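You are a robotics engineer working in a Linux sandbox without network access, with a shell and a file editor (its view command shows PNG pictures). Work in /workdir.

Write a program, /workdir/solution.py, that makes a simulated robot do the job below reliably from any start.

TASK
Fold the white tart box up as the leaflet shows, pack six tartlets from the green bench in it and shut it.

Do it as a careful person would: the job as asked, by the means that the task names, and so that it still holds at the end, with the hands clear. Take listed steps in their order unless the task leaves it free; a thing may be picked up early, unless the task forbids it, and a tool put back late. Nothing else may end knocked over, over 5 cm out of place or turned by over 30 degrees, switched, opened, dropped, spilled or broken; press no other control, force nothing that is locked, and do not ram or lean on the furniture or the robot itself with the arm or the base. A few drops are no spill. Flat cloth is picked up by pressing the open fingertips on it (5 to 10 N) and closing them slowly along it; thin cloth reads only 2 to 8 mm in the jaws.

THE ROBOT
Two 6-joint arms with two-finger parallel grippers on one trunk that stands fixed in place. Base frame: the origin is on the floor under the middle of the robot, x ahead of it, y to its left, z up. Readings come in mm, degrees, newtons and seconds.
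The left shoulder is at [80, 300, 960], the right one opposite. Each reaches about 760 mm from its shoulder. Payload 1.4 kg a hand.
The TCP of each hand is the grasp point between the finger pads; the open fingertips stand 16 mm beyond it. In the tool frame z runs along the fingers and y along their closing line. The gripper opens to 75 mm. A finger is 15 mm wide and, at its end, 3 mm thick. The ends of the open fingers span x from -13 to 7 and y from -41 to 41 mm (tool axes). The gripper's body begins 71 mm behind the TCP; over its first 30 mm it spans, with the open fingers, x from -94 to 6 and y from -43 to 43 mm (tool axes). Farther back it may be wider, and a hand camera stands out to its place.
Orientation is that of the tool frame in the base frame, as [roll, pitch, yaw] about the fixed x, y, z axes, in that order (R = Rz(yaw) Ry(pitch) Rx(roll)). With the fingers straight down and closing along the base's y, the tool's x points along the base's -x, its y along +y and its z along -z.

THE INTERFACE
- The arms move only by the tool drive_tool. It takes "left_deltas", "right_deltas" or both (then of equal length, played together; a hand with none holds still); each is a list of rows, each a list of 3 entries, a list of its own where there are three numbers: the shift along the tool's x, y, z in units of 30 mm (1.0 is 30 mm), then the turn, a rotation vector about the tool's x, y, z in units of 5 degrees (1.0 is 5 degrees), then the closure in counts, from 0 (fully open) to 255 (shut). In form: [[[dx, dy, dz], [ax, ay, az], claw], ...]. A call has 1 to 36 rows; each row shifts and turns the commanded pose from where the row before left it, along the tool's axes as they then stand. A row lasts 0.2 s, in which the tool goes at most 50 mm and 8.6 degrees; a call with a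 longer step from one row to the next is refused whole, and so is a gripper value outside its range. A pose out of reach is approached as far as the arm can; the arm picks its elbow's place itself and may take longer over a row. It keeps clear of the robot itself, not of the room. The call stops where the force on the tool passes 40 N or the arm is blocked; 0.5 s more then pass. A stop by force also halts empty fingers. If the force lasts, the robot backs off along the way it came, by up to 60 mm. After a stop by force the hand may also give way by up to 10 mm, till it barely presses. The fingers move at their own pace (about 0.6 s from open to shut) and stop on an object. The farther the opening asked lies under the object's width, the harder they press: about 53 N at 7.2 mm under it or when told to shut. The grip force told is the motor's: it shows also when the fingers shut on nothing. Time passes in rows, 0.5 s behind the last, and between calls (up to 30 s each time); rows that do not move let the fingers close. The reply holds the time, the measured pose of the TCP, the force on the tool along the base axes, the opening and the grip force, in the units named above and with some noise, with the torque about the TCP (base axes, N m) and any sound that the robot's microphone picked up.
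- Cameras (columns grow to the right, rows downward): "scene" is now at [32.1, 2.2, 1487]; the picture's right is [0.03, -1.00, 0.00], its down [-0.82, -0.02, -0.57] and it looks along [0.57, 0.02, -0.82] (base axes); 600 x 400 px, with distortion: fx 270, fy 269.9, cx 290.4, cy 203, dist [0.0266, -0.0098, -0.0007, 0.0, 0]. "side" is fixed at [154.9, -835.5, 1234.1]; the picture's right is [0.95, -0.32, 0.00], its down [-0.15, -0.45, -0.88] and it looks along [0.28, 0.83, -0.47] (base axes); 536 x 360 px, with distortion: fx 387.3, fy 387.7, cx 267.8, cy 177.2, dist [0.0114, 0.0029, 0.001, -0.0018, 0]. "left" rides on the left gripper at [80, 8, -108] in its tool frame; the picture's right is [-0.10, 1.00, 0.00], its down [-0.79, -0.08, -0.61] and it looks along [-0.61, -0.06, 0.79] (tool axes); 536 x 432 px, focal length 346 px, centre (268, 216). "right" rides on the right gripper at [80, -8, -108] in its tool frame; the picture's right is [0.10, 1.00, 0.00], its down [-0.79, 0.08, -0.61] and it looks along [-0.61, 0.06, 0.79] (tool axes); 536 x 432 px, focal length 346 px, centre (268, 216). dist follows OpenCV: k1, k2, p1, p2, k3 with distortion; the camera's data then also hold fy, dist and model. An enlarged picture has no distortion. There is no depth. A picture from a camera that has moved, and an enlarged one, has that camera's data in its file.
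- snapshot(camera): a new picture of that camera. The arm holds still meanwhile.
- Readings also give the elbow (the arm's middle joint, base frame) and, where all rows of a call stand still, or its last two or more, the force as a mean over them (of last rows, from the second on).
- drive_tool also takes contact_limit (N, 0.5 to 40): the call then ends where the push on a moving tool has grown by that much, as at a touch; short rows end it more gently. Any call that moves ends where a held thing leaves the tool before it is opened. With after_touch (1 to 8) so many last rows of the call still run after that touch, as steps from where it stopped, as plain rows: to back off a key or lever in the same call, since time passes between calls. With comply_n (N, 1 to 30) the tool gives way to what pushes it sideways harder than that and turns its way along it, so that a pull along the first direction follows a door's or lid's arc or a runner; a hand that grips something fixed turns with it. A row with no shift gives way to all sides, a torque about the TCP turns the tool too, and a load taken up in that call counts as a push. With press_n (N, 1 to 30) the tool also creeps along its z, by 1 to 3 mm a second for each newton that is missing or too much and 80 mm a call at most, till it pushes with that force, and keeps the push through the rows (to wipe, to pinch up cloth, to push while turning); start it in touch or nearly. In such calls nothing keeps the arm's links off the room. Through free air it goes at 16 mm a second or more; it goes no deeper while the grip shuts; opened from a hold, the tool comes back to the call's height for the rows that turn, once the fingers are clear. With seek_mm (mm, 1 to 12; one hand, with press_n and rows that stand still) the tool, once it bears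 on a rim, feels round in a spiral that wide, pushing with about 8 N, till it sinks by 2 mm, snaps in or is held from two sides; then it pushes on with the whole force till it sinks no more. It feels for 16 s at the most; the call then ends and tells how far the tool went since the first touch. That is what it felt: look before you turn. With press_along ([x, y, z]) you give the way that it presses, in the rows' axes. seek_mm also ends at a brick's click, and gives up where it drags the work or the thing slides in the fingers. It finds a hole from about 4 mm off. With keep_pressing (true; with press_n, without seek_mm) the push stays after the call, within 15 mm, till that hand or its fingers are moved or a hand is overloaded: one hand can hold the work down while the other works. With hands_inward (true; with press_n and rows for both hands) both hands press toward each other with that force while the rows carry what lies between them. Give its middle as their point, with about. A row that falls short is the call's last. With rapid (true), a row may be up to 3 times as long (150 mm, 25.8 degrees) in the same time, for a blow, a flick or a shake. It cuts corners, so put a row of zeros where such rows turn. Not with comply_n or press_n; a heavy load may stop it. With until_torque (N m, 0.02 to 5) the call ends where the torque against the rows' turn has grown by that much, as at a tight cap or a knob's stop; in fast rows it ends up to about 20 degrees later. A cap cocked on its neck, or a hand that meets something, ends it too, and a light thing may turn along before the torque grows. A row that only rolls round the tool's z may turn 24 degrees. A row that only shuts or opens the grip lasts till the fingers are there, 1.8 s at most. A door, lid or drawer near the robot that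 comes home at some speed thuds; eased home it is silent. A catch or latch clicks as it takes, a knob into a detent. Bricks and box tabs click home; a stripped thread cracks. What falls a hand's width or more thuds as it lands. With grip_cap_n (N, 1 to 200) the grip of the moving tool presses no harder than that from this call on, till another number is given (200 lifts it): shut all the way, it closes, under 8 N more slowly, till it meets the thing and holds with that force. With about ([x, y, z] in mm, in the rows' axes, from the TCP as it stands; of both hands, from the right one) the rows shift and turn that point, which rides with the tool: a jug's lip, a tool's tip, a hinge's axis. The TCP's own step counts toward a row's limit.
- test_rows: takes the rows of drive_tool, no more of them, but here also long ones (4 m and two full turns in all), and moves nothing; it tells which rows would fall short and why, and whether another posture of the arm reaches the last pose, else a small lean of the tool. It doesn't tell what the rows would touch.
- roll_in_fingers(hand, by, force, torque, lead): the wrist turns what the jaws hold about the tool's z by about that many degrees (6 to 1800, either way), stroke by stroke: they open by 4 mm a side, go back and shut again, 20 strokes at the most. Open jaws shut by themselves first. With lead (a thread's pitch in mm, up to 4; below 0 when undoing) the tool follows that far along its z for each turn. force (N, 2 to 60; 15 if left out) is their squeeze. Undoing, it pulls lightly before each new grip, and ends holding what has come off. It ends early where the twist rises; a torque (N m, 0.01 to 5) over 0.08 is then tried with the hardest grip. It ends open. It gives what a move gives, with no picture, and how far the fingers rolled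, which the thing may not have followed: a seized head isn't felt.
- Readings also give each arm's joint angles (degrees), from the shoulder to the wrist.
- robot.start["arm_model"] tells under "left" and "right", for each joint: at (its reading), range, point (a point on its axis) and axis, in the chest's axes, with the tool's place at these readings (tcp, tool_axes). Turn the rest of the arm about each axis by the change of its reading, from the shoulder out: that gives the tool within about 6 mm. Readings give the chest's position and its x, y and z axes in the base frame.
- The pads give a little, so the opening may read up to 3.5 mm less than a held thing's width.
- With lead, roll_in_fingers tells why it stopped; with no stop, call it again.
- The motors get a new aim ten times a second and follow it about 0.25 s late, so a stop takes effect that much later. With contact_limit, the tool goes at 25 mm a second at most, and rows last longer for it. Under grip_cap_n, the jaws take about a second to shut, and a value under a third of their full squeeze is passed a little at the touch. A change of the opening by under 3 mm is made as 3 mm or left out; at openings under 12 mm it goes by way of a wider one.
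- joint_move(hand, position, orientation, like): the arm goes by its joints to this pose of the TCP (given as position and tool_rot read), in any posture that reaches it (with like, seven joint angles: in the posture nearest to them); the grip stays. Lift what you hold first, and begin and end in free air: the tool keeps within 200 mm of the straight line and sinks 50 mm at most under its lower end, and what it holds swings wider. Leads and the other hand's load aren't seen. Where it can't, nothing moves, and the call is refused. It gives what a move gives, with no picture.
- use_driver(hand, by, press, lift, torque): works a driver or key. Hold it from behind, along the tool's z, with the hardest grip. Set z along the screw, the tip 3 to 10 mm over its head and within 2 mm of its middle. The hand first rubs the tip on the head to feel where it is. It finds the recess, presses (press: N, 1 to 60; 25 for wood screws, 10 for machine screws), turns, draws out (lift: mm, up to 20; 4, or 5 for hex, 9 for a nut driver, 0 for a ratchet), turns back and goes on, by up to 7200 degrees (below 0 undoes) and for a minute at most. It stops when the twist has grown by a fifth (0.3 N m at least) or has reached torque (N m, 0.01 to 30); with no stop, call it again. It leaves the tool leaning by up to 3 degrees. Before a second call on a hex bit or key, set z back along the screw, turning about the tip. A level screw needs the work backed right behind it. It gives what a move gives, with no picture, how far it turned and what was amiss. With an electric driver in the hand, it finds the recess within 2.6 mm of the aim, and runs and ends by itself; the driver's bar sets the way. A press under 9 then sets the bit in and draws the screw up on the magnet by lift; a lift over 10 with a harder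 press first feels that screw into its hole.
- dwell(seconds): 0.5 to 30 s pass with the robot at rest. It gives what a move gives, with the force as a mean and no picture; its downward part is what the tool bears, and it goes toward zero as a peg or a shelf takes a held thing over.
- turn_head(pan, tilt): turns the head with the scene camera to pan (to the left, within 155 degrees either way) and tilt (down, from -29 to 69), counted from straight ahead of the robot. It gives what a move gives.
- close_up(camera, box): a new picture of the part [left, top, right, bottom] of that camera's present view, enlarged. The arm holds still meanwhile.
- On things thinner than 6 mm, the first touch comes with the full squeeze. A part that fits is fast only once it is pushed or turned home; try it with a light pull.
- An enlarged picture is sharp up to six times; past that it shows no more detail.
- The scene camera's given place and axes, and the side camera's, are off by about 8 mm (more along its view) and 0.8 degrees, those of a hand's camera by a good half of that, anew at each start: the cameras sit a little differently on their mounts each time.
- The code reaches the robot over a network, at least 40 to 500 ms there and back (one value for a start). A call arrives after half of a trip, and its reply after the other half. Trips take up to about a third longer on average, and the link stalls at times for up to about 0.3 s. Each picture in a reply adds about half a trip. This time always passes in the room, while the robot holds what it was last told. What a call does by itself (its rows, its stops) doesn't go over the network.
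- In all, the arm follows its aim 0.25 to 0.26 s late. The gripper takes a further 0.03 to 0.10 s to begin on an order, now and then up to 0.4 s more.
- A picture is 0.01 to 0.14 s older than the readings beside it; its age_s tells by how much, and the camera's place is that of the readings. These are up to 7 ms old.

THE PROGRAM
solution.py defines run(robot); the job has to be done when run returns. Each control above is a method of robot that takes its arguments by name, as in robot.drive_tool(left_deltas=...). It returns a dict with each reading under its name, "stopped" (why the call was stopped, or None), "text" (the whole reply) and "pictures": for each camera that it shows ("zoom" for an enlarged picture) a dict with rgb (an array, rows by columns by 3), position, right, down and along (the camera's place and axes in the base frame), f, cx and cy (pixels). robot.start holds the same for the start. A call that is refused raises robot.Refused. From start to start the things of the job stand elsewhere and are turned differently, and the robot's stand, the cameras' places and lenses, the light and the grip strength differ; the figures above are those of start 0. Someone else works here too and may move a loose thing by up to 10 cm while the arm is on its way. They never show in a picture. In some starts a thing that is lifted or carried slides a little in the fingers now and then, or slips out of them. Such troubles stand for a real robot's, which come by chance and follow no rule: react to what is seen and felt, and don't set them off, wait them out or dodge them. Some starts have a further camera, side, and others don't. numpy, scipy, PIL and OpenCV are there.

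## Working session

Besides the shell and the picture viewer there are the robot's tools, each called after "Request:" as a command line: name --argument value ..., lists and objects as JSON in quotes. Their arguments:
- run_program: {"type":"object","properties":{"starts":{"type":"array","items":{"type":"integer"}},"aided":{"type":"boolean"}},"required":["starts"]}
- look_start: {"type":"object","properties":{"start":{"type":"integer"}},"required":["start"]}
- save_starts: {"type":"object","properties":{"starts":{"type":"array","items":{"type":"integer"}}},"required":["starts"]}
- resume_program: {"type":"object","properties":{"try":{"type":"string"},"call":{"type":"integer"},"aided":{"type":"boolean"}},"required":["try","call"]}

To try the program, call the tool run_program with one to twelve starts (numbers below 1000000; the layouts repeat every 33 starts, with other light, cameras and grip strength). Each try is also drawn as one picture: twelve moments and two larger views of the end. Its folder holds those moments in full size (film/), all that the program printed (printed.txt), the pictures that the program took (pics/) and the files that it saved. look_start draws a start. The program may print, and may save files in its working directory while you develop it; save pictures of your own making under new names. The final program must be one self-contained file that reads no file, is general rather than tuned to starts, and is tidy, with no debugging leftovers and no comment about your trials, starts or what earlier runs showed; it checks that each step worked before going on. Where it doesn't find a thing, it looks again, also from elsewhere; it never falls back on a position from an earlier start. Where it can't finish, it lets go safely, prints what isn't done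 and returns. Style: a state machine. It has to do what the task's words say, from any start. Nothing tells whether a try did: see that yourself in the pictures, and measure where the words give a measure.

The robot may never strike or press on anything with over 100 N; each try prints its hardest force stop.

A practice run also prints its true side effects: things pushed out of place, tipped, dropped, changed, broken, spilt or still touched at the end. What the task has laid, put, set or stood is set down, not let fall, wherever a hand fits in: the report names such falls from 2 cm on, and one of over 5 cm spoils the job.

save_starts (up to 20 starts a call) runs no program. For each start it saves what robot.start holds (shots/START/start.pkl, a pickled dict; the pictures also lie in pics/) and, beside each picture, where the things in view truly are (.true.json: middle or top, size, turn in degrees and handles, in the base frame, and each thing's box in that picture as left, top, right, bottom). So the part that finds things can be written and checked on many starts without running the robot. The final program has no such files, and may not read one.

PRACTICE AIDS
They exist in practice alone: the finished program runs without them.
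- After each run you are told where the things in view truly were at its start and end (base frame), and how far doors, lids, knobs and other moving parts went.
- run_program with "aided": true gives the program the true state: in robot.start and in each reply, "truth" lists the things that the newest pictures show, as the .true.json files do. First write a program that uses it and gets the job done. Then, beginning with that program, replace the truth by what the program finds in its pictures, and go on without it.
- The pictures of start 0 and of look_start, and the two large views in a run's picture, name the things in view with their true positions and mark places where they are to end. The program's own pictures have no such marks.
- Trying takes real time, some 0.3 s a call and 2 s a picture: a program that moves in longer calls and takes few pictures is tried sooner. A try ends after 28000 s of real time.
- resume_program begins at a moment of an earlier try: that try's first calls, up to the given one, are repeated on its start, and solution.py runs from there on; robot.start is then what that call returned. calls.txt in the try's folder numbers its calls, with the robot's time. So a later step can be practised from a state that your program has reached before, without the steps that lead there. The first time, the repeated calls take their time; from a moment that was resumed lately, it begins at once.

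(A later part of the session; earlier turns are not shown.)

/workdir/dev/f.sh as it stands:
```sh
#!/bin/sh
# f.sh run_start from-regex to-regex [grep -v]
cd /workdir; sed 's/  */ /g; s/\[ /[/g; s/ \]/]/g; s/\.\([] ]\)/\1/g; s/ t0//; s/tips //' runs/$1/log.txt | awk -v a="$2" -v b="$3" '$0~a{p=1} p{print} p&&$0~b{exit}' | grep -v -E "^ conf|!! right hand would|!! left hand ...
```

```bash
cd /workdir && cat src/d_rig.py
```

```text
# ------------------------------------------------------------------ moving the arms

OPEN = 75.
STIFFNESS = np.radians([80, 80, 80, 10, 10, 10])
FRICTION = {'left': [.35, .3, .45, 1.25, 1.15, .85], 'right': [.46, .3, .45, 1.35, .98, 1.02]}
LOAD_FRICTION = np.array([0, 3.4, 2.4, 0, 0, 0]) / 1000
SAG = np.array([0, -.09, -.3, .03, -.05, 0])
COMMAND_RANGE = (LOWER + [.4, .4, -5, .4, .4, .4], UPPER - .4)
# The robot's deck reaches this far (x, y, z); right of NEIGHBOURS (y, z) other things stand on the bench.
DECK = np.array([162., 430., 895.])
NEIGHBOURS = (-610., 870.)
WRIST_BALLS = [(68, 76, 35), (76, 27, 37), (0, 0, 54)]
FOREARM_BALLS = [(70, -45, 32), (85, 0, 28), (120, -45, 40), (170, -50, 60)]
FINGER_BALLS = 10
CELL = 4.
PLAN_X, PLAN_Y = np.arange(120, 900, CELL), np.arange(-800, 560, CELL)
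FENCE_LEAN = .5


class Setback(Exception):
    """A step did not go as planned."""


def hand_hull(width):
    """Corner points of the hand behind its fingertips; the last eight are the camera's."""
    finger = [(6, 26, -55), (6, 26, -71), (-97, 26, -71), (-97, 8, -58), (-56, 12, -40), (-56, 0, -40)]
    points = [(x, side * (width / 2 + y), z) for side in (1, -1) for x, y, z in finger]
    points += [(x, y, z) for x in (-94, 6) for y in (-43, 43) for z in (-71, -101)]
    points += [(-44 + 31 * cos(a), 31 * sin(a), z) for a in range(0, 360, 45) for z in (-135, -200)]
    points += [(80 + x, y, -108 + z) for x in (-18, 18) for y in (-24, 24) for z in (-18, 18)]
    return np.array(points, float)


def hand_balls(width):
    """Balls (x, y, z, radius) that cover the hand, those of the fingers first."""
    finger = [(-2, 2, 8, 9), (-6, 3, -10, 13), (-14, 3, -30, 19), (-30, 3, -48, 22), (-59, 0, -73, 33)]
    body = [(-25, 0, -86, 38), (-67, 0, -88, 43), (-42, 0, -130, 31), (-42, 0, -169, 28), (35, 0, -122, 14), (85, 0, -114, 24)]
    return np.array([(x, side * (width / 2 + y), z, r) for side in (1, -1) for x, y, z, r in finger] + body, float)


def joint_room(q):
    return min((q - LOWER).min(), (UPPER - q).min())


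def gap_between(a, b):
    return (cdist(a[:, :3], b[:, :3]) - a[:, 3, None] - b[:, 3]).min()


def best(candidates, score, what):
    """The candidate with the highest score; a score of None rules one out."""
    scored = [(value, i) for i, candidate in enumerate(candidates) if (value := score(candidate)) is not None]
    if not scored:
        raise Setback(f'no pose of the hand will do for {what}')
    return candidates[max(scored)[1]]


def fingertips(point, x, z=(0, 0, -1)):
    """The tool's pose with the middle of its fingertips at this point."""
    return pose(point, frame(z, x)) @ shift(z=-TIP)


def row(A, B, width):
    step = invert(A) @ B
    return [(step[:3, 3] / 30).tolist(), (rotvec(step[:3, :3]) / 5).tolist(), float(np.clip(255 * (1 - width / OPEN), 0, 255))]


class Arm:
    """One arm: where its tool truly is, and the commands that make up for its soft, rubbing joints."""

    def __init__(self, hand, reading):
        self.hand = hand
        self.offsets = np.zeros(6)
        self.mount = np.eye(4)
        self.fence = np.full(len(PLAN_Y), PLAN_X[-1])
        self.way_down, self.adrift = None, True
        self.width = reading[hand + '_grip_width']
        self.read(reading)
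        self.anchor(read_pose(reading, hand))

    def read(self, reading):
        self.joints = inverse(self.hand, read_pose(reading, self.hand))
        self.opening = reading[self.hand + '_grip_width']

    def anchor(self, command):
        """Starts afresh from a commanded pose that is known."""
        self.command = command
        self.goal = self.joints.copy()
        self.way = np.clip((inverse(self.hand, command) - self.joints - SAG) / self.band(self.joints), -1, 1)
        self.push, self.trim = np.zeros(3), np.zeros((2, 6))

    def place(self, q):
        return self.mount @ forward(self.hand, q + self.offsets)

    def solve(self, T):
        return inverse(self.hand, invert(self.mount) @ T) - self.offsets

    @property
    def pose(self):
        return self.place(self.joints)

    @property
    def aim(self):
        return self.place(self.goal)

    def band(self, q):
        """How far each joint trails its command."""
        T, points, axes = linkage(self.hand, q)
        lever = apply(T, [-30, 0, -110]) - points
        return FRICTION[self.hand] + LOAD_FRICTION * np.abs(lever[:, 1] * axes[:, 0] - lever[:, 0] * axes[:, 1])

    def lead(self, T, push):
        """The command under which the tool moves on to T and pushes with this force at its fingertips."""
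        q = self.solve(T)
        self.way = np.clip(self.way + (q - self.goal) / .15, -1, 1)
        self.goal, self.push = q, push
        ahead = (self.band(q) + np.where(self.way > 0, *self.trim)) * self.way
        return forward(self.hand, np.clip(q + SAG + ahead + self.give(q) @ push, *COMMAND_RANGE))

    def give(self, q):
        """How far each joint gives per newton on the fingertips."""
        tool, points, axes = linkage(self.hand, q)
        return np.cross(axes, apply(tool, [0, 0, TIP]) - points) / 1000 / STIFFNESS[:, None]

    def lag(self):
        """The further push that would bring the tool to its aim."""
        return np.linalg.lstsq(self.give(self.goal), self.goal - self.joints, rcond=None)[0]

    def cover(self, q, width):
        """Balls that cover the arm at these joint angles, as the motors reckon it."""
        T, (_, shoulder, elbow, wrist, centre, _), axes = linkage(self.hand, q)
        hand = hand_balls(width)
        hand[:, :3] = apply(T, hand[:, :3])
        links = [[*(wrist + a * unit(end - wrist) + b * cross(unit(end - wrist), axes[3])), radius]
                 for end, balls in ((centre, WRIST_BALLS), (elbow, FOREARM_BALLS)) for a, b, radius in balls]
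        return np.vstack([hand, links, np.c_[np.linspace(elbow, shoulder, 4), np.full(4, 50.)]])

    def balls(self, T, width):
        """Balls that cover the arm where it truly is."""
        balls = self.cover(self.solve(T) + self.offsets, width)
        return np.c_[apply(self.mount, balls[:, :3]), balls[:, 3]]

    def sweep(self, path, width):
        path = [item if isinstance(item, tuple) else (item, width) for item in path]
        return np.vstack([self.cover(self.solve(T), opening) for T, opening in path])

    def room(self, T, width, rival=None, things=None):
        """A rough margin (degrees, or some mm) of a pose to the joints' limits, the robot, the room, the other arm and things."""
        q = self.solve(T)
        room = joint_room(q)
        if room < 0:
            return room
        corners, (tool, (_, shoulder, elbow, *_), _) = hand_hull(width), linkage(self.hand, q)
        (x, y, z), read = apply(T, corners).T, apply(tool, corners)
        robot = min((np.abs(read) - DECK).max(1).min(), np.hypot(x, y).min() - 90,
                    cdist(read, [shoulder, (shoulder + elbow) / 2, elbow]).min() - 65)
        fence = np.interp(y, PLAN_Y, self.fence) + FENCE_LEAN * (z - BENCH) - x
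        aside = np.maximum(y - NEIGHBOURS[0], z - NEIGHBOURS[1])
        room = min(room, robot / 2 + 3, (z.min() - BENCH - CARD) / 2 + 2, fence.min() / 4, aside.min() / 4)
        if rival is not None and room >= 0:
            room = min(room, gap_between(self.cover(q, width), rival) / 3)
        if things is not None and len(things) and room >= 0:
            room = min(room, gap_between(self.balls(T, width), things) / 3)
        return room

    def leeway(self, path, width, rival=None, things=None):
        """The least room along a path of poses, or of (pose, opening) pairs."""
        least = np.inf
        for item in path:
            least = min(least, self.room(*(item if isinstance(item, tuple) else (item, width)), rival, things))
            if least < 0:
                break
        return least


class Rig:
    """The robot's two arms."""

    def __init__(self, robot):
        self.robot = robot
        self.reading = robot.start
        self.clicks = 0
        self.left, self.right = Arm('left', robot.start), Arm('right', robot.start)

    def partner(self, arm):
        return self.left if arm is self.right else self.right

    def other(self, arm):
        """Balls that cover the other arm."""
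        other = self.partner(arm)
        return other.cover(other.goal, other.width)

    def take(self, reading):
        self.reading = reading
        self.clicks += sum(line.count('click') for line in reading['text'].splitlines() if line.startswith('heard'))
        self.left.read(reading)
        self.right.read(reading)

    def send(self, arm, commands, yielding=False, **options):
        """Drives through (commanded pose, opening) pairs. A grip that gives is no reason to stop if it is the other hand's, or with yielding."""
        other = self.partner(arm)
        while commands:
            steps = [(arm.command, 0)]
            for T, width in commands:
                start = steps[-1][0]
                distance, angle = apart(start, T)
                count = int(max(distance / 48, angle / 8.3)) + 1
                steps += [(blend(start, T, (i + 1) / count), width) for i in range(count)]
            rows = [row(A, B, width) for (A, _), (B, width) in zip(steps, steps[1:37])]
            self.take(self.robot.drive_tool(**{arm.hand + '_deltas': rows}, **options))
            arm.command, commands, stopped = steps[len(rows)][0], steps[len(rows) + 1:], self.reading['stopped']
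            if stopped and 'held thing left' in stopped and (yielding or other.hand in stopped):
                holding = [(other.command, other.width)]
                for each in arm, other:
                    each.command, each.adrift = read_pose(self.reading, each.hand), True
                self.send(other, holding, yielding=True)
                commands = steps[int(re.search(r'\d+', stopped)[0]):]
            elif stopped or 'out of reach' in self.reading['text']:
                for each in self.left, self.right:
                    each.anchor(read_pose(self.reading, each.hand))
                    each.adrift = True
                raise Setback(stopped or 'a row fell short')

    def passable(self, arm, points):
        """Whether the robot, by its own test, would go through these (pose, opening, push) points."""
        twin = copy(arm)
        commands = [(twin.lead(T, push), width) for T, width, push in points]
        steps = [(arm.command, 0)] + commands[::-(len(commands) // 36 + 1)][::-1]
        rows = [row(A, B, width) for (A, _), (B, width) in zip(steps, steps[1:])]
        return 'fall short' not in self.robot.test_rows(**{arm.hand + '_deltas': rows})['text']

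    def bearable(self, arm, points):
        """The share of their push that points can have before the command would lie in the robot itself."""
        return next((share for share in (1, .9, .8, .7, .6, .5)
                     if self.passable(arm, [(T, width, 1.1 * share * push) for T, width, push in points])), .4)

    def move(self, arm, path, width=None, push=None, step=25, twist=6, rest=1, **options):
        """Takes the tool along true poses; an item of the path may also be (pose, opening) or (pose, opening, push)."""
        if width is not None:
            arm.width = width
        last = (arm.aim, arm.width, arm.push)
        points = []
        for item in path if isinstance(path, list) else [path]:
            T, opening, force = (*item, None)[:3] if isinstance(item, tuple) else (item, None, None)
            opening = last[1] if opening is None else opening
            force = np.array(force if force is not None else last[2] if push is None else push, float)
            distance, angle = apart(last[0], T)
            count = int(max(distance / step, angle / twist, np.linalg.norm(force - last[2]) / 3) - 1e-6) + 1
            points += [(blend(last[0], T, t), last[1] + t * (opening - last[1]), last[2] + t * (force - last[2]))
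                       for t in np.arange(1, count + 1) / count]
            last = (T, opening, force)
        if min(joint_room(arm.solve(T)) for T, _, _ in points) < .5:
            raise Setback('a pose is out of reach')
        share = self.bearable(arm, points) if np.linalg.norm(last[2]) > 5 else 1
        log(*['  share', arm.hand, share] * (share < 1))
        commands = [(arm.lead(T, share * force), opening) for T, opening, force in points]
        arm.width = last[1]
        self.send(arm, commands + commands[-1:] * rest, **options)

    def track(self, arm, path, most, **options):
        """Follows a path under a load, item by item, pushing as hard as the lag shows to be needed, up to most."""
        for item in path:
            push = arm.push + .8 * arm.lag()
            self.move(arm, [item], push=push * min(1, most / max(np.linalg.norm(push), 1e-6)), **options)

    def jump(self, arm, T):
        """Goes by the joints to a pose in free air, which also makes the commanded pose known again."""
        q = arm.solve(T)
        command = forward(arm.hand, q)
        self.take(self.robot.joint_move(
            hand=arm.hand, position=command[:3, 3].tolist(), like=np.insert(q, 2, 0).tolist(),
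            orientation=Rotation.from_matrix(command[:3, :3]).as_euler('xyz', degrees=True).tolist()))
        arm.anchor(command)
        arm.adrift = False

    def settle(self, arm, tries=2):
        """Works off what is left of the joints' lag in free air, and trims their lead for the moves that follow."""
        for _ in range(tries):
            error, band = arm.goal - arm.joints, arm.band(arm.goal)
            self.note(arm, error, band)
            if np.abs(error / [1, 1, 1, 2, 2, 3]).max() < .12:
                return
            lacking = np.where(np.abs(arm.way) > .9, error * np.sign(arm.way), 0)
            arm.trim += np.where([arm.way > 0, arm.way < 0], lacking, np.minimum(lacking, 0))
            arm.trim = np.clip(arm.trim, -.8 * band, .8 * band)
            arm.way = np.where((lacking <= 0) & (np.abs(error) > .08), np.sign(error), arm.way)
            T = arm.lead(arm.aim, arm.push)
            self.send(arm, [(blend(arm.command, T, .5), arm.width), (T, arm.width), (T, arm.width)])

    def route(self, arm, corners):
        """Poses on the way through these, going evenly by the joints."""
        poses = []
        for A, B in zip(corners, corners[1:]):
            distance, angle = apart(A, B)
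            count = int(max(distance / 32, angle / 6.5)) + 1
            poses += [arm.place(q) for q in np.linspace(arm.solve(A), arm.solve(B), count + 1)[1:]]
        return poses

    def detours(self, arm, start, goal):
        """Corners of ways from start to goal: straight, over the top, then ever more roundabout."""
        for here, there in (0, 0), (40, 0), (0, 40), (40, 40), (90, 40), (40, 90), (90, 90), (150, 150):
            yield [shift(z=here) @ start] * (here > 0) + [shift(z=there) @ goal] * (there > 0) + [goal]
        dice = np.random.default_rng(0)
        for spread in np.linspace(.3, 1.5, 300):
            first, last = (shift(*dice.normal(0, 25 * spread, 2), dice.uniform(0, 90)) @ T @ shift(z=-dice.uniform(0, 50))
                           for T in (start, goal))
            middle = (arm.solve(start) + arm.solve(goal)) / 2 + dice.normal([0, -12, 0, 0, 0, 0], spread * np.array([20, 12, 15, 25, 25, 25]))
            yield [first, arm.place(np.clip(middle, LOWER + 5, UPPER - 5)), last, goal]

    def clear_ways(self, arm, T, width, rival, things):
        """Ways to T that keep clear of things and of rival (balls), or near their ends at least as clear as these are."""
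        ends = [(E, arm.room(E, width, rival), gap_between(arm.balls(E, width), things)) for E in (arm.aim, T)]

        def clear(P):
            slack = [(room + apart(P, E)[0] / 20 - 1, gap + apart(P, E)[0] / 8 - 4) for E, room, gap in ends]
            room, gap = np.min(slack + [(4, 10)], axis=0)
            return (joint_room(arm.solve(P)) > .6 and arm.room(P, width, rival) >= room
                    and gap_between(arm.balls(P, width), things) >= gap)

        for corners in self.detours(arm, arm.aim, T):
            if all(map(clear, corners)) and all(map(clear, poses := self.route(arm, [arm.aim] + corners))):
                yield poses

    def travel(self, arm, T, width, things):
        """Goes through free air to T. Where the arms are too close for the usual margins, the robot's own test decides."""
        arm.trim[:] = 0
        for rival, shrunk in (self.other(arm), 0), (None, 4):
            for poses in islice(self.clear_ways(arm, T, max(width, arm.width), rival, things - [0, 0, 0, shrunk]), 12):
                if self.passable(arm, [(P, width, np.zeros(3)) for P in poses]):
                    return self.move(arm, poses, width=width, push=(0, 0, 0), step=45, twist=8, rest=0, grip_cap_n=200)
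                log('  impassable', arm.hand, shrunk)
        raise Setback('there is no clear way for the hand')
```

```bash
cd /workdir && cat src/j_job.py src/z_run.py; cat dev/x_pinch106.py
```

```text
# ------------------------------------------------------------------ the job as a state machine

State = namedtuple('State', 'goal reached action tries')


class Job(Shutting):
    """In each state the robot looks, and acts till it sees the state's goal reached; then it goes on to the next state."""

    def __init__(self, robot):
        super().__init__(robot)
        self.state, self.tries, self.surveyed, self.informed = 0, 0, False, False
        self.packed_at = np.eye(4)

    def states(self):
        def folding(name, least, action, tries):
            return State(f'folding the {name}', lambda: self.box.angles[name] >= least, partial(self.with_room, action), tries)

        def slack_wings():
            return [name for name in WINGS if self.box.angles[name] < 88]

        return [
            State('finding the box and the tartlets', lambda: self.surveyed, self.survey, 5),
            State('making room for the box', lambda: not any(map(self.in_the_way, self.tartlets)), self.make_room, 12),
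            *[folding(name, 73, partial(self.raise_side, name), 12) for name in SIDES],
            *[folding(name, 68, partial(self.fold_front_ear, name), 10) for name in ('far front ear', 'near front ear')],
            folding('inner wall', 22, self.start_inner_wall, 12),
            State('locking the front wall', self.locked, partial(self.with_room, self.roll_front), 10),
            *[folding(name, 78, partial(self.fold_back_ear, name), 10) for name in ('far back ear', 'near back ear')],
            folding('back wall', 30, self.raise_back, 8),
            State('folding the wings', lambda: not slack_wings(), lambda: self.fold_wings(slack_wings()), 8),
            State('folding the flap', lambda: self.box.angles['flap'] >= 52, self.fold_flap, 8),
            State('packing the six tartlets', lambda: sum(map(self.seated, self.tartlets)) == 6, self.pack, 30),
            State('shutting the box', lambda: lid_slope(self.box) < 2.5, self.shut, 8),
        ]

    def survey(self):
        self.aim_head()
        self.find_blank()
        self.calibrate()
        if len(self.tartlets) != 6:
            raise Setback('six tartlets are not to be seen')
        self.surveyed = True

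    def observe(self):
        with suppress(Setback):
            self.park(self.right)
        self.park(self.left)
        self.park(self.right)
        if self.surveyed:
            self.look()
            self.find_tartlets()
            if self.locked():
                self.box = self.box.bent(LOCKED)
        self.informed = True

    def recover(self):
        """Sets down what the hands hold, lets go and backs off."""
        for arm in self.right, self.left:
            if arm.way_down is not None and arm.opening > 1:
                with suppress(Setback, self.robot.Refused):
                    self.move(arm, arm.way_down, push=(0, 0, 0), step=12, twist=4)
            if arm.pose[2, 3] < BENCH + 150:
                with suppress(Setback, self.robot.Refused):
                    arm.goal = arm.joints.copy()
                    self.let_go(arm, np.clip(arm.opening + 12, 60, OPEN) * (arm.opening > 1), -75 * arm.aim[:3, 2])
            arm.way_down = None

    def work(self):
        states = self.states()
        while self.state < len(states):
            state = states[self.state]
            if self.informed and state.reached():
                self.state, self.tries, self.awkward = self.state + 1, 0, []
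                self.mark(state.goal)
            elif self.tries == state.tries:
                print('Not done:', '; '.join(state.goal for state in states[self.state:]))
                return
            else:
                self.tries += 1
                try:
                    if not self.informed:
                        self.observe()
                    if not state.reached():
                        self.informed = False
                        state.action()
                        self.observe()
                        self.mishaps = 0
                except (Setback, self.robot.Refused) as trouble:
                    print(f'Setback in {state.goal}: {trouble}')
                    self.trouble(trouble)
                    self.awkward += [self.box.place] if self.surveyed else []
                    self.mishaps += 1
                    self.recover()
        print('The box is folded, packed and shut.')

def run(robot):
    Job(robot).work()
class X(Lab,Job):
    def raw(s,arm,widths,dz=0,**kw):
        rows=[row(np.eye(4),shift(z=dz),w) for w in widths]; t=s.reading['time']
        s.take(s.robot._r.drive_tool(**{arm.hand+'_deltas':rows},**kw)); st=s.reading['stopped']; arm.width=widths[-1]
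        arm.command=arm.command@shift(z=dz*len(rows)); g=s.reading[arm.hand+'_gripper_force']
        if st:
            for each in s.left,s.right: each.command,each.adrift=read_pose(s.reading,each.hand),True
        first=(int(re.search(r'[0-9]+',st)[0]) if st else 0,s.reading['time']-t,arm.opening,g)
        s.take(s.robot._r.dwell(seconds=.8))
        return first+(arm.opening,s.reading[arm.hand+'_gripper_force'])
    def main(s):
        for _ in range(3):
            try: s.survey(); break
            except Setback: pass
        s.observe()
        dice=np.random.default_rng(1); out=[]; aim=44.2
        for n,spot in enumerate(list(s.tartlets)):
            things=s.around(s.others(spot)); plans=[]
            for arm in s.left,s.right:
                for tilt in (0,8,16,24):
                    room,way=s.plan_hold(arm,spot,tilt,68,things)
                    if room>4: plans.append((min(room,8)-tilt/30,len(plans),arm,tilt,way))
            if not plans: continue
            _,_,arm,tilt,way=max(plans)
            try:
                s.reach(arm,shift(z=42)@round_tartlet(spot,BENCH,tilt,way),68); s.settle(arm)
                foot=s.sight_tartlet(arm,spot); T=round_tartlet(foot[:2],foot[2],tilt,way); s.lower(arm,T)
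                for i in range(40):
                    v='abcde'[(i+n)%5]
                    P=round_tartlet(foot[:2],foot[2],tilt,way+dice.uniform(-14,14))
                    if joint_room(arm.solve(P))<2: P=T
                    s.move(arm,[(arm.aim,60)]*2+[P,P,(P,48.7),(P,48.7),(P,48.7)],rest=0,yielding=True,grip_cap_n=200)
                    r=(s.raw(arm,[aim]*2) if v=='a' else s.raw(arm,[aim],-.3) if v=='b' else s.raw(arm,[aim,aim+1.3,aim+1.3],-.1) if v=='c' else
                       s.raw(arm,[aim]*6,-.1) if v=='d' else s.raw(arm,[0],grip_cap_n=2.5))
                    out.append((v,n,i,*r)); pickle.dump(out,open('pinch.pkl','wb'))
                    if v=='e': arm.width=60
                s.let_go(arm,60,62*UP); s.park(arm)
            except Setback as e:
                log('setback',e); s.recover(); s.park(arm)
        r=s.robot._r.snapshot(camera='scene'); log([t for t in r.get('truth',[]) if t['name'].startswith('tartlet')])
```

```bash
cd /workdir && W=200 dev/f.sh 105_start33 "@183" "FAILED" | head -50; ls runs/105_start33 runs/105_start33/film; sed -n 175,215p runs/105_start33/calls.txt | cut -c1-150
```

```text
@183 folding the far side t=313/404
 > press l [34 -154 -0] err [-0 -1 -0] F [4 -6 16] w 0.0 g 37 box[376 -219] y182 
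 look192 0.39 [379 -220] 182 e [1 0 0] 
far front ear -0.9 (12, 86, 1, 0)
 ~moved [-87 -23] drive_tool ['approach:1211', 'reach:958', 'travel:815']
 > pinch r [-100 -209 27] err [0 -0 -4] F [-6 -7 -3] w 0.0 g 36 box[289 -242] y154 t1 
SETBACK the jaws did not close on the far front ear ['fold_front_ear:1515', 'fold_ear:1496', 'check_pinch:1232'] box[289 -242] y154 t1 
 !! heard: thud
 ~moved [-114 12] drive_tool ['recover:2230', 'let_go:1227']
 ~moved [50 -5] test_rows ['reach:958', 'travel:814', 'passable:715']
 look208 -0.20 [393 -253] 179 e [158 -17 27] ns=80(87)
 look209 -0.20 [381 -227] 179 e [146 8 27] fw=10(1) iw=-11(0) ns=81(87)
 look210 -0.27 [388 -333] 180 e [153 -98 27] ns=80(87)
 look211 -0.20 [392 -352] 180 e [157 -116 27] fw=-10(1) ns=79(87)
 look212 -0.11 [654 -56] 220 e [419 179 -28] ns=80(87)
 look213 -0.12 [683 -54] 222 e [448 181 -27] fw=37(1) iw=26(0) ns=80(87)
SETBACK the box cannot be made out ['observe:2215', 'look:1163'] box[233 -235] y25 t162 
 look214 -0.20 [393 -254] 179 e [158 -19 27] ns=79(87)
 look215 -0.21 [381 -228] 179 e [146 7 27] fw=10(1) iw=-11(0) ns=81(87)
 look216 -0.27 [388 -346] 180 e [154 -111 27] ns=80(87)
 look217 -0.21 [392 -352] 180 e [157 -116 27] fw=-11(1) ns=80(87)
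 look218 -0.12 [654 -56] 219 e [419 179 -28] ns=81(87)
 look219 -0.12 [683 -53] 222 e [448 182 -27] fw=35(1) iw=22(0) ns=80(87)
SETBACK the box cannot be made out ['observe:2215', 'look:1163'] box[233 -235] y25 t162 
 look220 -0.20 [393 -248] 179 e [158 -13 27] ns=79(87)
 look221 -0.21 [381 -227] 179 e [146 8 27] fw=16(1) iw=10(0) ns=81(87)
 look222 -0.27 [388 -332] 180 e [153 -97 27] ns=80(87)
 look223 -0.21 [392 -352] 180 e [157 -117 27] fw=-10(1) ns=80(87)
 look224 -0.28 [404 -492] 182 e [170 -257 27] ns=80(87)
 look225 -0.25 [395 -505] 183 e [161 -270 27] fw=23(1) iw=36(0) ns=80(87)
SETBACK the box cannot be made out ['observe:2215', 'look:1163'] box[233 -235] y25 t162 
 look226 -0.20 [393 -250] 179 e [158 -15 27] ns=79(87)
 look227 -0.21 [381 -229] 179 e [146 6 27] fw=9(1) iw=-9(0) ns=81(87)
 look228 -0.27 [388 -347] 180 e [153 -112 27] ns=80(87)
 look229 -0.21 [392 -348] 180 e [157 -113 27] fw=28(1) iw=40(0) ns=80(87)
 look230 -0.28 [403 -494] 182 e [168 -259 27] ns=80(87)
 look231 -0.25 [396 -505] 183 e [161 -270 27] fw=23(1) iw=36(0) ns=80(87)
SETBACK the box cannot be made out ['observe:2215', 'look:1163'] box[233 -235] y25 t162 
 look232 -0.20 [393 -250] 179 e [158 -15 27] ns=79(87)
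 look233 -0.21 [381 -228] 179 e [146 7 27] fw=10(1) iw=-11(0) ns=81(87)
 look234 -0.27 [388 -346] 180 e [153 -111 27] ns=80(87)
 look235 -0.20 [392 -352] 180 e [157 -117 27] fw=-10(1) ns=79(87)
 look236 -0.28 [404 -493] 182 e [169 -258 27] ns=80(87)
 look237 -0.25 [399 -506] 180 e [164 -271 27] fw=23(1) iw=36(0) ns=80(87)
SETBACK the box cannot be made out ['observe:2215', 'look:1163'] box[233 -235] y25 t162 
FAILED SystemExit('patience') ['trouble:2315']
runs/105_start33:
calls.txt
film
film.png
log.txt
looks.pkl
marks.pkl
pics
printed.txt
settle.txt
solution.py

runs/105_start33/film:
00_0s.png
01_23s.png
02_40s.png
03_66s.png
04_91s.png
05_110s.png
06_141s.png
07_173s.png
08_224s.png
09_284s.png
10_335s.png
11_406s.png
175 289.1 s drive_tool
176 301.7 s dwell
177 306.0 s drive_tool
178 307.6 s drive_tool
179 308.6 s drive_tool
180 308.8 s test_rows
181 313.2 s drive_tool
182 313.3 s close_up
183 315.4 s close_up
184 318.1 s test_rows
185 322.8 s drive_tool
186 322.9 s close_up
187 324.3 s drive_tool
188 325.6 s drive_tool
189 326.8 s drive_tool
190 326.9 s test_rows
191 328.9 s drive_tool
192 329.1 s close_up
193 329.6 s test_rows
194 333.2 s drive_tool
195 334.2 s drive_tool
196 335.4 s drive_tool
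197 336.7 s drive_tool
198 338.5 s drive_tool
199 340.3 s drive_tool
200 341.8 s drive_tool
201 343.0 s drive_tool
202 345.0 s drive_tool
203 346.3 s drive_tool
204 346.5 s test_rows
205 350.1 s drive_tool
206 350.3 s test_rows
207 354.6 s drive_tool
208 354.7 s close_up
209 355.0 s close_up
210 355.8 s close_up
211 357.3 s close_up
212 357.9 s close_up
213 364.4 s close_up
214 365.3 s close_up
215 365.6 s close_up
```

```bash
cd /workdir && cat src/e_sight.py
```

```text
# ------------------------------------------------------------------ finding things

FILLING_HEIGHT = 15.
TARTLET = np.array([(r * cos(a), r * sin(a), z) for r, z in ((19.2, 0), (23.7, 16)) for a in range(0, 360, 6)])
HEAD_VIEWS = [(-5, 58), (6, 54), (-16, 61)]
FLAT = np.r_[60, 60, 60, 8, 8, 8, np.full(len(NAMES) - 1, .01)]
# How far, in mm and degrees, the robot may be from its drawings: the scene camera, and an arm's joints, foot and camera.
SCENE_SPREAD = np.array([6, 6, 9, .6, .6, .6])
ARM_SPREAD = np.array([1, 1, 1, 2.5, 2.5, 2.5, 5, 5, 5, .5, .5, .5, 4, 4, 4, .5, .5, .5])
TRUNK_SAG = np.array([0, 0, 0, 0, -.8, 0])
FINGER_OUTLINE = np.array([(-26.5, 0, -10), (-6, 0, TIP), (5.7, 0, TIP), (5.7, 2.7, TIP), (6.7, 6.5, -10)])


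def small_move(step):
    return nudged(np.eye(4), step)


def mounting(hand, step):
    return nudged(shift(*arm_base(hand)), step + TRUNK_SAG) @ shift(*-arm_base(hand))


def in_hand_view(uv):
    """Which pixels of a hand's camera the shut fingers leave free."""
    u, v = uv[..., 0], uv[..., 1]
    return (u > 0) & (u < 536) & (v > 0) & (v < 335) & (np.abs(u - 268) > np.minimum((v - 148) * .74, 130))


def fingertips_in(view, width):
    """The middle of the open fingertips in the camera's frame, or None. The view's camera is given in the tool's frame."""
    marks = []
    for side in 1, -1:
        outline = (FINGER_OUTLINE + [0, width / 2, 0]) * [1, side, 1]
        for a, b, count in zip(outline, outline[1:], (7, 4, 2, 9)):
            marks += [(a + (i + .5) / count * (b - a), side * unit(b - a)) for i in range(count)]
    points, along = map(np.array, zip(*marks))
    way = (view.project(points + along) - view.project(points))[:, ::-1] * [-1, 1]
    way /= np.linalg.norm(way, axis=1)[:, None]
    across, steps = np.arange(-15, 15, .6), np.arange(-2.5, 2.6, .25)
    moves = np.stack(np.meshgrid(across, across, np.arange(-12, 13, 2.)), -1).reshape(-1, 3) @ view.camera[:3, :3].T
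    fall = np.maximum(-(sample(view.slope, view.project(points + moves[:, None])) * way).sum(2), 0)
    move = moves[(fall / (fall + .04)).mean(1).argmax()]
    for _ in range(3):
        uv = view.project(points + move)
        contrast = view.contrast(dict(uv=uv, way=way, darkening=np.ones(len(uv))), steps)
        peak = np.maximum(contrast - .8 * contrast.max(1)[:, None], 0)
        miss = peak @ steps / (peak.sum(1) + 1e-6)
        trust = np.clip(contrast.max(1) - .3, 0, .3) / (1 + miss ** 2)
        slopes = ((view.project(points + move + np.eye(3)[:, None]) - uv) * way).sum(2).T
        move = move + np.linalg.lstsq(slopes * trust[:, None], miss * trust, rcond=None)[0]
    return apply(invert(view.camera), move + [0, 0, TIP]) if contrast.max(1).mean() > .47 else None


def green_level(greenness, seen):
    """The greenness that parts the bench from all else."""
    return np.percentile(greenness[seen], 93) - .11


def blank_in(view):
    """The flat blank, roughly, from its outline against the bench."""
    greenness, _, light, seen = view.plan(PLAN_X, PLAN_Y, BENCH)
    green = greenness > green_level(greenness, seen)
    white = ~green & (light > np.median(light[green & seen]) - .1)
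    image = np.pad(np.where(white, 1, -1) * seen, 60).astype(np.float32)
    found = []
    for yaw in range(0, 360, 3):
        inside = np.zeros((181, 181), np.uint8)
        for outline in OUTLINES.values():
            cv2.fillPoly(inside, [np.round((outline @ turn(UP, yaw).T)[:, 1::-1] / CELL + 90).astype(np.int32)], 1)
        band = cv2.dilate(inside, np.ones((9, 9))) - inside
        template = (inside / inside.sum() - band / band.sum()).astype(np.float32)
        _, score, _, (j, i) = cv2.minMaxLoc(cv2.matchTemplate(image, template, cv2.TM_CCORR))
        found.append((score, PLAN_X[0] + (i + 30) * CELL, PLAN_Y[0] + (j + 30) * CELL, yaw))
    return Box(lying(*max(found)[1:]))


def tartlet_fit(view, foot, sink=.01):
    """Draws a tartlet onto the outline of its crust. Gives the middle of its foot, whose height may be off by sink."""
    crust, start = view.colour[..., 0] - view.colour[..., 2], foot
    ways, spread = np.array([heading(a)[:2] for a in range(0, 360, 10)]), np.array([20, 20, sink])
    for reach in np.array([8, 5, 3, 2]) * view.f / np.linalg.norm(foot - view.camera[:3, 3]):
        points = foot + TARTLET[(view.project(foot + TARTLET) @ ways.T).argmax(0)]
        uv, steps = view.project(points), np.arange(-reach - 2, reach + 2.1, .5)
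        spots = uv[:, None] + ways[:, None] * steps[:, None]
        profile = sample(crust, spots)
        fall = np.maximum(profile[:, :-6] - profile[:, 6:], 0) * (profile[:, 6:] < np.percentile(profile, 25) + .35)
        fall *= sample(view.open, spots)[:, 3:-3] * (fall > .6 * fall.max(1)[:, None])
        miss = fall @ steps[3:-3] / (fall.sum(1) + 1e-6)
        slopes = ((view.project(points + np.eye(3)[:, None]) - uv) * ways).sum(2).T
        step = np.zeros(3)
        for softness in reach, reach / 2, reach / 3:
            weights = np.clip(fall.max(1) - .1, 0, .3) / (1 + ((miss - slopes @ step) / softness) ** 2)
            step = np.linalg.solve(slopes.T * weights @ slopes + np.diag(spread ** -2.), slopes.T * weights @ miss + (start - foot) / spread ** 2)
        foot = foot + step
    return foot


def fruit_in(redness, seen):
    return (seen & (redness > np.percentile(redness[seen], 20) + .57)).astype(np.float32)


def tartlets_in(view, xs, ys, ground=BENCH):
    """The middles (x, y) of the tartlets over a grid, found by their red fruit."""
    cell = xs[1] - xs[0]
    _, redness, _, seen = view.plan(xs, ys, ground + FILLING_HEIGHT)
    red = fruit_in(redness, seen)
    i, j = np.indices((2 * round(34 / cell) + 1,) * 2) - round(34 / cell)
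    inner, outer = np.hypot(i, j) * cell < 19, (np.hypot(i, j) * cell > 28) & (np.hypot(i, j) * cell < 34)
    score = cv2.filter2D(red, -1, inner / inner.sum() - outer / outer.sum(), borderType=cv2.BORDER_CONSTANT)
    spots = []
    while score.max() > .25:
        i, j = np.unravel_index(score.argmax(), score.shape)
        spots.append(tartlet_fit(view, np.array([xs[i], ys[j], ground]))[:2])
        cv2.circle(score, (int(j), int(i)), round(34 / cell), 0, -1)
    return spots


def tartlet_balls(spots, ground=BENCH):
    ring = [(0, 0, 9, 11)] + [(14.5 * cos(a), 14.5 * sin(a), 9, 11) for a in range(0, 360, 45)]
    return np.array([np.add([*spot, ground, 0], ball) for spot in spots for ball in ring]).reshape(-1, 4)


class Sight(Rig):
    """Keeps track of the box (self.box), the tartlets and the bench."""

    def __init__(self, robot):
        super().__init__(robot)
        self.eyes = {hand: invert(read_pose(robot.start, hand)) @ camera_pose(robot.start['pictures'][hand]) for hand in SIGN}
        self.tips_seen = {hand: fingertips_in(View(robot.start['pictures'][hand], self.eyes[hand]), robot.start[hand + '_grip_width'])
                          for hand in SIGN}
        self.eye_errors = dict.fromkeys(('scene', *SIGN), np.eye(4))
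        self.box = self.before = self.head = None
        self.unsure, self.tartlets, self.awkward = (), [], []
        self.head_turns = self.mishaps = 0

    def things(self):
        card = np.vstack([box.points() for box in (self.box, self.before) if box] + [[0, 0, BENCH]])
        return np.vstack([np.c_[card, np.full(len(card), 2.)], tartlet_balls(self.tartlets)])

    def reach(self, arm, T, width):
        self.travel(arm, T, width, self.things())
        if arm.adrift:
            with suppress(self.robot.Refused):
                self.jump(arm, T)

    def park(self, arm):
        """Takes a hand out of the scene camera's way."""
        T = pose([245, 485 * SIGN[arm.hand], 955], frame(-UP, [-1, -.5 * SIGN[arm.hand], 0]))
        if apart(arm.aim, T)[0] > 30:
            self.reach(arm, T, arm.width)

    def enlarge(self, points, margin):
        """A close-up by the scene camera of these points and what is round them."""
        uv = self.head.project(np.vstack([points + [x, y, 0] for x in (-margin, margin) for y in (-margin, margin)]))
        box = np.r_[np.maximum(uv.min(0), 0), np.minimum(uv.max(0), self.head.size)]
        picture = self.robot.close_up(camera='scene', box=box.tolist())['pictures']['zoom']
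        view = View(picture, camera_pose(picture) @ self.eye_errors['scene'])
        for arm in self.left, self.right:
            view.hide(arm.balls(arm.pose, arm.opening))
        return view

    def overview(self):
        return self.enlarge(np.array([[x, y, BENCH] for x in (240, 780) for y in (-650, 400)]), 20)

    def flat_fit(self, view, box, reach, turns):
        """The flat blank as a camera sees it, how doubtful that is, and how well it agrees."""
        _, box = max((view.shifted(box.moved(box.place @ spin(UP, yaw)), reach) for yaw in turns), key=lambda found: found[0])
        box, doubt = view.fit(box, box, FLAT, (12, 8, 6, 4, 3, 2, 2))
        agreed, shown = view.agreement(box)
        return box, doubt[:6, :6], agreed / (shown + 10)

    def aim_head(self):
        """Turns the head to the next of its views of the bench."""
        pan, tilt = HEAD_VIEWS[self.head_turns % len(HEAD_VIEWS)]
        self.head_turns += 1
        self.take(self.robot.turn_head(pan=pan, tilt=tilt))
        picture = self.robot.snapshot(camera='scene')['pictures']['scene']
        self.head = Lens(picture, camera_pose(picture))

    def find_blank(self):
        rough = blank_in(self.overview())
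        view = self.enlarge(rough.points(), 35)
        box, doubt, agreement = self.flat_fit(view, rough, 24, (-3, 0, 3))
        log('blank', rough.place[:2, 3], bearing(rough.place[:, 0]), offset(rough.place, box.place), agreement * 100)
        if agreement < .3:
            raise Setback('the flat box is not to be seen')
        self.box = Box(levelled(box.place))
        self.sightings = [('scene', view.camera @ invert(self.eye_errors['scene']), view.camera, box.place, doubt)]
        self.adjust()
        self.chart_bench()

    def adjust(self):
        """Finds the blank's place and the errors of the cameras and the arms that best explain all that they have seen."""
        start, spread = self.box.place, np.r_[100, 100, 30, SCENE_SPREAD, ARM_SPREAD, ARM_SPREAD]

        def unpack(x):
            return nudged(start, np.r_[x[:2], 0, 0, 0, x[2]]), small_move(x[3:9]), {'left': x[9:27], 'right': x[27:]}

        def misses(x):
            place, scene, arms = unpack(x)
            rows = []
            for (name, read, assumed, seen, _), scale in zip(self.sightings, scales):
                camera = read @ scene if name == 'scene' else (
                    mounting(name, arms[name][6:12]) @ forward(name, read + arms[name][:6]) @ self.eyes[name] @ small_move(arms[name][12:]))
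                miss = scale @ offset(seen, assumed @ invert(camera) @ place)
                rows.append(miss / (1 + miss @ miss / 40) ** .4)
            for hand, tips in self.tips_seen.items():
                if tips is not None:
                    rows.append((apply(invert(self.eyes[hand] @ small_move(arms[hand][12:])), [0, 0, TIP]) - tips) / (.6, .6, 1.3))
            return np.concatenate(rows + [x / spread])

        play = np.diag([.8, .8, .8, .15, .15, .15]) ** 2
        scales = [np.linalg.inv(np.linalg.cholesky(doubt + play / (25 if name == 'scene' else 1))) for name, *_, doubt in self.sightings]
        result = least_squares(misses, np.zeros(len(spread)), x_scale=spread, ftol=1e-4)
        place, self.eye_errors['scene'], arms = unpack(result.x)
        self.box = Box(place)
        for arm in self.left, self.right:
            errors = arms[arm.hand]
            arm.offsets, arm.mount, self.eye_errors[arm.hand] = errors[:6], mounting(arm.hand, errors[6:12]), small_move(errors[12:])
        self.result = result

    def chart_bench(self):
        """Maps the green bench: its free top, its near edge, and the fence that the leaflet and the wall make behind it."""
        view = self.overview()
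        greenness, _, _, seen = view.plan(PLAN_X, PLAN_Y, BENCH)
        green = cv2.medianBlur((seen & (greenness > green_level(greenness, seen))).astype(np.uint8), 3)
        top = green.copy()
        for outline in OUTLINES.values():
            cells = np.round((apply(self.box.place, outline)[:, 1::-1] - [PLAN_Y[0], PLAN_X[0]]) / CELL).astype(np.int32)
            cv2.polylines(cv2.fillPoly(top, [cells], 1), [cells], True, 1, 3)
        spots = tartlets_in(view, np.arange(180, 800, 2.), np.arange(-400, 500, 2.))
        for x, y in spots:
            cv2.circle(top, [round((y - PLAN_Y[0]) / CELL), round((x - PLAN_X[0]) / CELL)], round(42 / CELL), 1, -1)
        _, parts = cv2.connectedComponents(cv2.morphologyEx(top, cv2.MORPH_CLOSE, np.ones((3, 3))))
        top = parts == parts[tuple(np.round((self.box.place[:2, 3] - [PLAN_X[0], PLAN_Y[0]]) / CELL).astype(int))]
        columns = top.sum(0) * CELL > 150
        self.edge = np.median(PLAN_X[top.argmax(0)][columns]) + 8
        self.bench = top & (PLAN_X > self.edge)[:, None]
        backs = np.where(columns & (PLAN_Y > -600), PLAN_X[len(PLAN_X) - 1 - top[::-1].argmax(0)], PLAN_X[-1])
        self.left.fence = self.right.fence = minimum_filter1d(median_filter(backs, 15), 9)
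        self.find_tartlets()

    def on_bench(self, spot, margin):
        i, j = np.round((spot - [PLAN_X[0], PLAN_Y[0]]) / CELL).astype(int)
        cells = round(margin / CELL)
        return min(i, j) >= cells and self.bench[i - cells:i + cells + 1, j - cells:j + cells + 1].all()

    def find_tartlets(self):
        xs, ys = np.arange(self.edge - 20, 800, 1.5), np.arange(-350, PLAN_Y[self.bench.any(0)].max(), 1.5)
        view = self.enlarge(np.array([[x, y, BENCH] for x in xs[[0, -1]] for y in ys[[0, -1]]]), 10)
        self.tartlets = [spot for spot in tartlets_in(view, xs, ys, BENCH + 1) if self.on_bench(spot, 0)]

    def hand_view(self, arm):
        """A picture by a hand's camera, and the joints' readings that go with it."""
        picture = self.robot.snapshot(camera=arm.hand)['pictures'][arm.hand]
        q = inverse(arm.hand, camera_pose(picture) @ invert(self.eyes[arm.hand]))
        return View(picture, arm.place(q) @ self.eyes[arm.hand] @ self.eye_errors[arm.hand]), q

    def viewpoints(self, arm, count):
        """Poses, as unlike each other as may be, from which a hand's camera sees much of the flat blank."""
        dice, eye, other = np.random.default_rng(self.head_turns), self.eyes[arm.hand], self.other(arm)
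        lens, rim = Lens(self.robot.start['pictures'][arm.hand], eye), apply(self.box.place, RIM_POINT[RIM_JOINED < 0][::4])
        found = []
        for _ in range(6000):
            R = from_rotvec([*dice.normal(0, 30, 2), 0]) @ frame(-UP, heading(dice.uniform(0, 360)))
            target = apply(self.box.place, [dice.uniform(-60, 60), dice.uniform(-120, 220), 0])
            T = pose(target - R @ (eye[:3, 3] + dice.uniform(240, 420) * unit([-.45, 0, .89])), R)
            if T[2, 3] > BENCH + 70 and (R @ eye[:3, 2])[2] < -.6 and in_hand_view(lens.project(apply(invert(T), rim))).mean() > .5:
                if arm.room(T, 0, other) > 8 and arm.solve(T)[1] > -25 and arm.solve(T)[2] < 145:
                    found.append(arm.solve(T))
        chosen = found[:1]
        while len(chosen) < min(count, len(found)):
            chosen.append(found[cdist(found, chosen, w=[2, 2, 1, 1, 1, .4], metric='euclidean').min(1).argmax()])
        return [arm.place(q) for q in sorted(chosen, key=lambda q: q[5])]

    def calibrate(self):
        """Lets each hand look at the blank from many sides, to learn where the hand truly is."""
        for arm in self.right, self.left:
            good = 0
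            for T in self.viewpoints(arm, 11):
                try:
                    self.reach(arm, T, 0)
                except Setback:
                    continue
                self.take(self.robot.dwell(seconds=.6))
                view, q = self.hand_view(arm)
                view.open *= in_hand_view(np.stack(np.meshgrid(*map(np.arange, view.size)), -1))
                box, doubt, agreement = self.flat_fit(view, self.box, 20 if good > 2 else 56, (-2, 0, 2) if good > 2 else range(-6, 7, 2))
                if agreement > .3:
                    good += 1
                    self.sightings.append((arm.hand, q, view.camera, box.place, doubt))
                    if good < 5:
                        self.adjust()
            self.park(arm)
            if good < 6:
                raise Setback(f'the {arm.hand} camera did not see the box often enough')
        self.adjust()
        box, _, agreement = self.flat_fit(self.enlarge(self.box.points(), 35), self.box, 24, (0,))
        if agreement < .3 or apart(self.box.place, box.place)[0] > 4:
            raise Setback('the box was moved while the hands looked at it')
        self.chart_bench()

    def expect(self, box, *unsure):
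        """Notes what the box should be like after the coming move, and which of its angles are then to be measured."""
        self.before, self.box, self.unsure = self.before or self.box, box, tuple(dict.fromkeys(self.unsure + unsure))

    def match(self, view, guess, reach, turns, spans, lifted=False):
        """Fits the box to a view, starting this far round a guess; spans tells between which angles its creases are sought."""
        spread = np.r_[15, 15, (10, 5, 5) if lifted else (.7, .15, .15), 4, [12 if name in spans else 2 for name in NAMES[1:]]]
        _, box = max((view.shifted(guess.moved(guess.place @ spin(UP, yaw)), reach) for yaw in turns), key=lambda found: found[0])
        for ranges in (8, 6, 4), (5, 4, 3, 2, 2):
            for name, (least, most) in spans.items():
                angles = np.arange(max(least, -12), most, 2.5)
                trials = [box.bent({name: angle}) for angle in angles]
                if name == 'lid' and 'back wall' in spans:
                    slope = sum(max(trials, key=lambda trial: view.agreement(trial)[0]).angles[part] for part in LID[:2])
                    trials += [box.bent({'lid': angle, 'back wall': slope - angle}) for angle in angles if abs(slope - angle - 48) < 50]
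                box = max(trials, key=lambda trial: view.agreement(trial)[0] - abs(trial.angles[name] - guess.angles[name]) / 60)
            settled = guess.bent({name: box.angles[name] for name in spans})
            box, _ = view.fit(box, settled.moved(guess.place if lifted else levelled(box.place)), spread, ranges)
        return (*view.agreement(box), box if lifted else box.moved(levelled(box.place)))

    def look(self, lifted=False):
        """Finds the box and its angles anew: first as it should be, then otherwise folded, then farther off."""
        def search(guesses, reach, turns, spans):
            view = self.enlarge(np.vstack([box.points() for box in guesses]), max(reach, 28) + 10)
            agreed, shown, box = max((self.match(view, guess, reach, turns, spans, lifted) for guess in guesses), key=lambda found: found[0])
            self.report(view, box, agreed, shown, lifted)
            return agreed / (shown + 10), box

        def between(names, below, above):
            return {name: (min(box.angles[name] for box in states) - below, max(box.angles[name] for box in states) + above) for name in names}

        states = [box for box in (self.box, self.before) if box]
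        usual, wide = between(self.unsure, 15, 22), between(LID if self.clicks > 1 else FRONT, 45, 45)
        found = [search(states, 28, (-4, 0, 4), usual)]
        if found[0][0] < .28:
            agreement, box = search(states, 4, (0,), {**usual, **wide})
            found.append((agreement - .02, box))
        for reach, turns in (132, range(-40, 41, 4)), (280, range(-70, 71, 5)):
            if max(agreement for agreement, _ in found) < .24:
                place = search(states, reach, turns, usual)[1].place
                found.append(search([state.moved(place) for state in states], 28, (-4, 0, 4), {**usual, **wide}))
        agreement, box = max(found, key=lambda item: item[0])
        if agreement < .19:
            raise Setback('the box cannot be made out')
        self.box, self.before, self.unsure = box, None, ()

    def confirm(self):
        """Makes sure, with a hand about to touch it, that the box still is where it was seen."""
        view = self.enlarge(self.box.points(), 38)
        near, far = (self.match(view, self.box, reach, (0,), {}) for reach in (4, 28))
        agreed, shown, box = far if far[0] > 1.15 * near[0] else near
        self.report(view, box, agreed, shown, 'confirm')
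        distance, angle = apart(self.box.place, box.place)
        if shown > 40 and (agreed < .15 * shown or distance > 7 or angle > 4):
            raise Setback('the box is not where it was')
```

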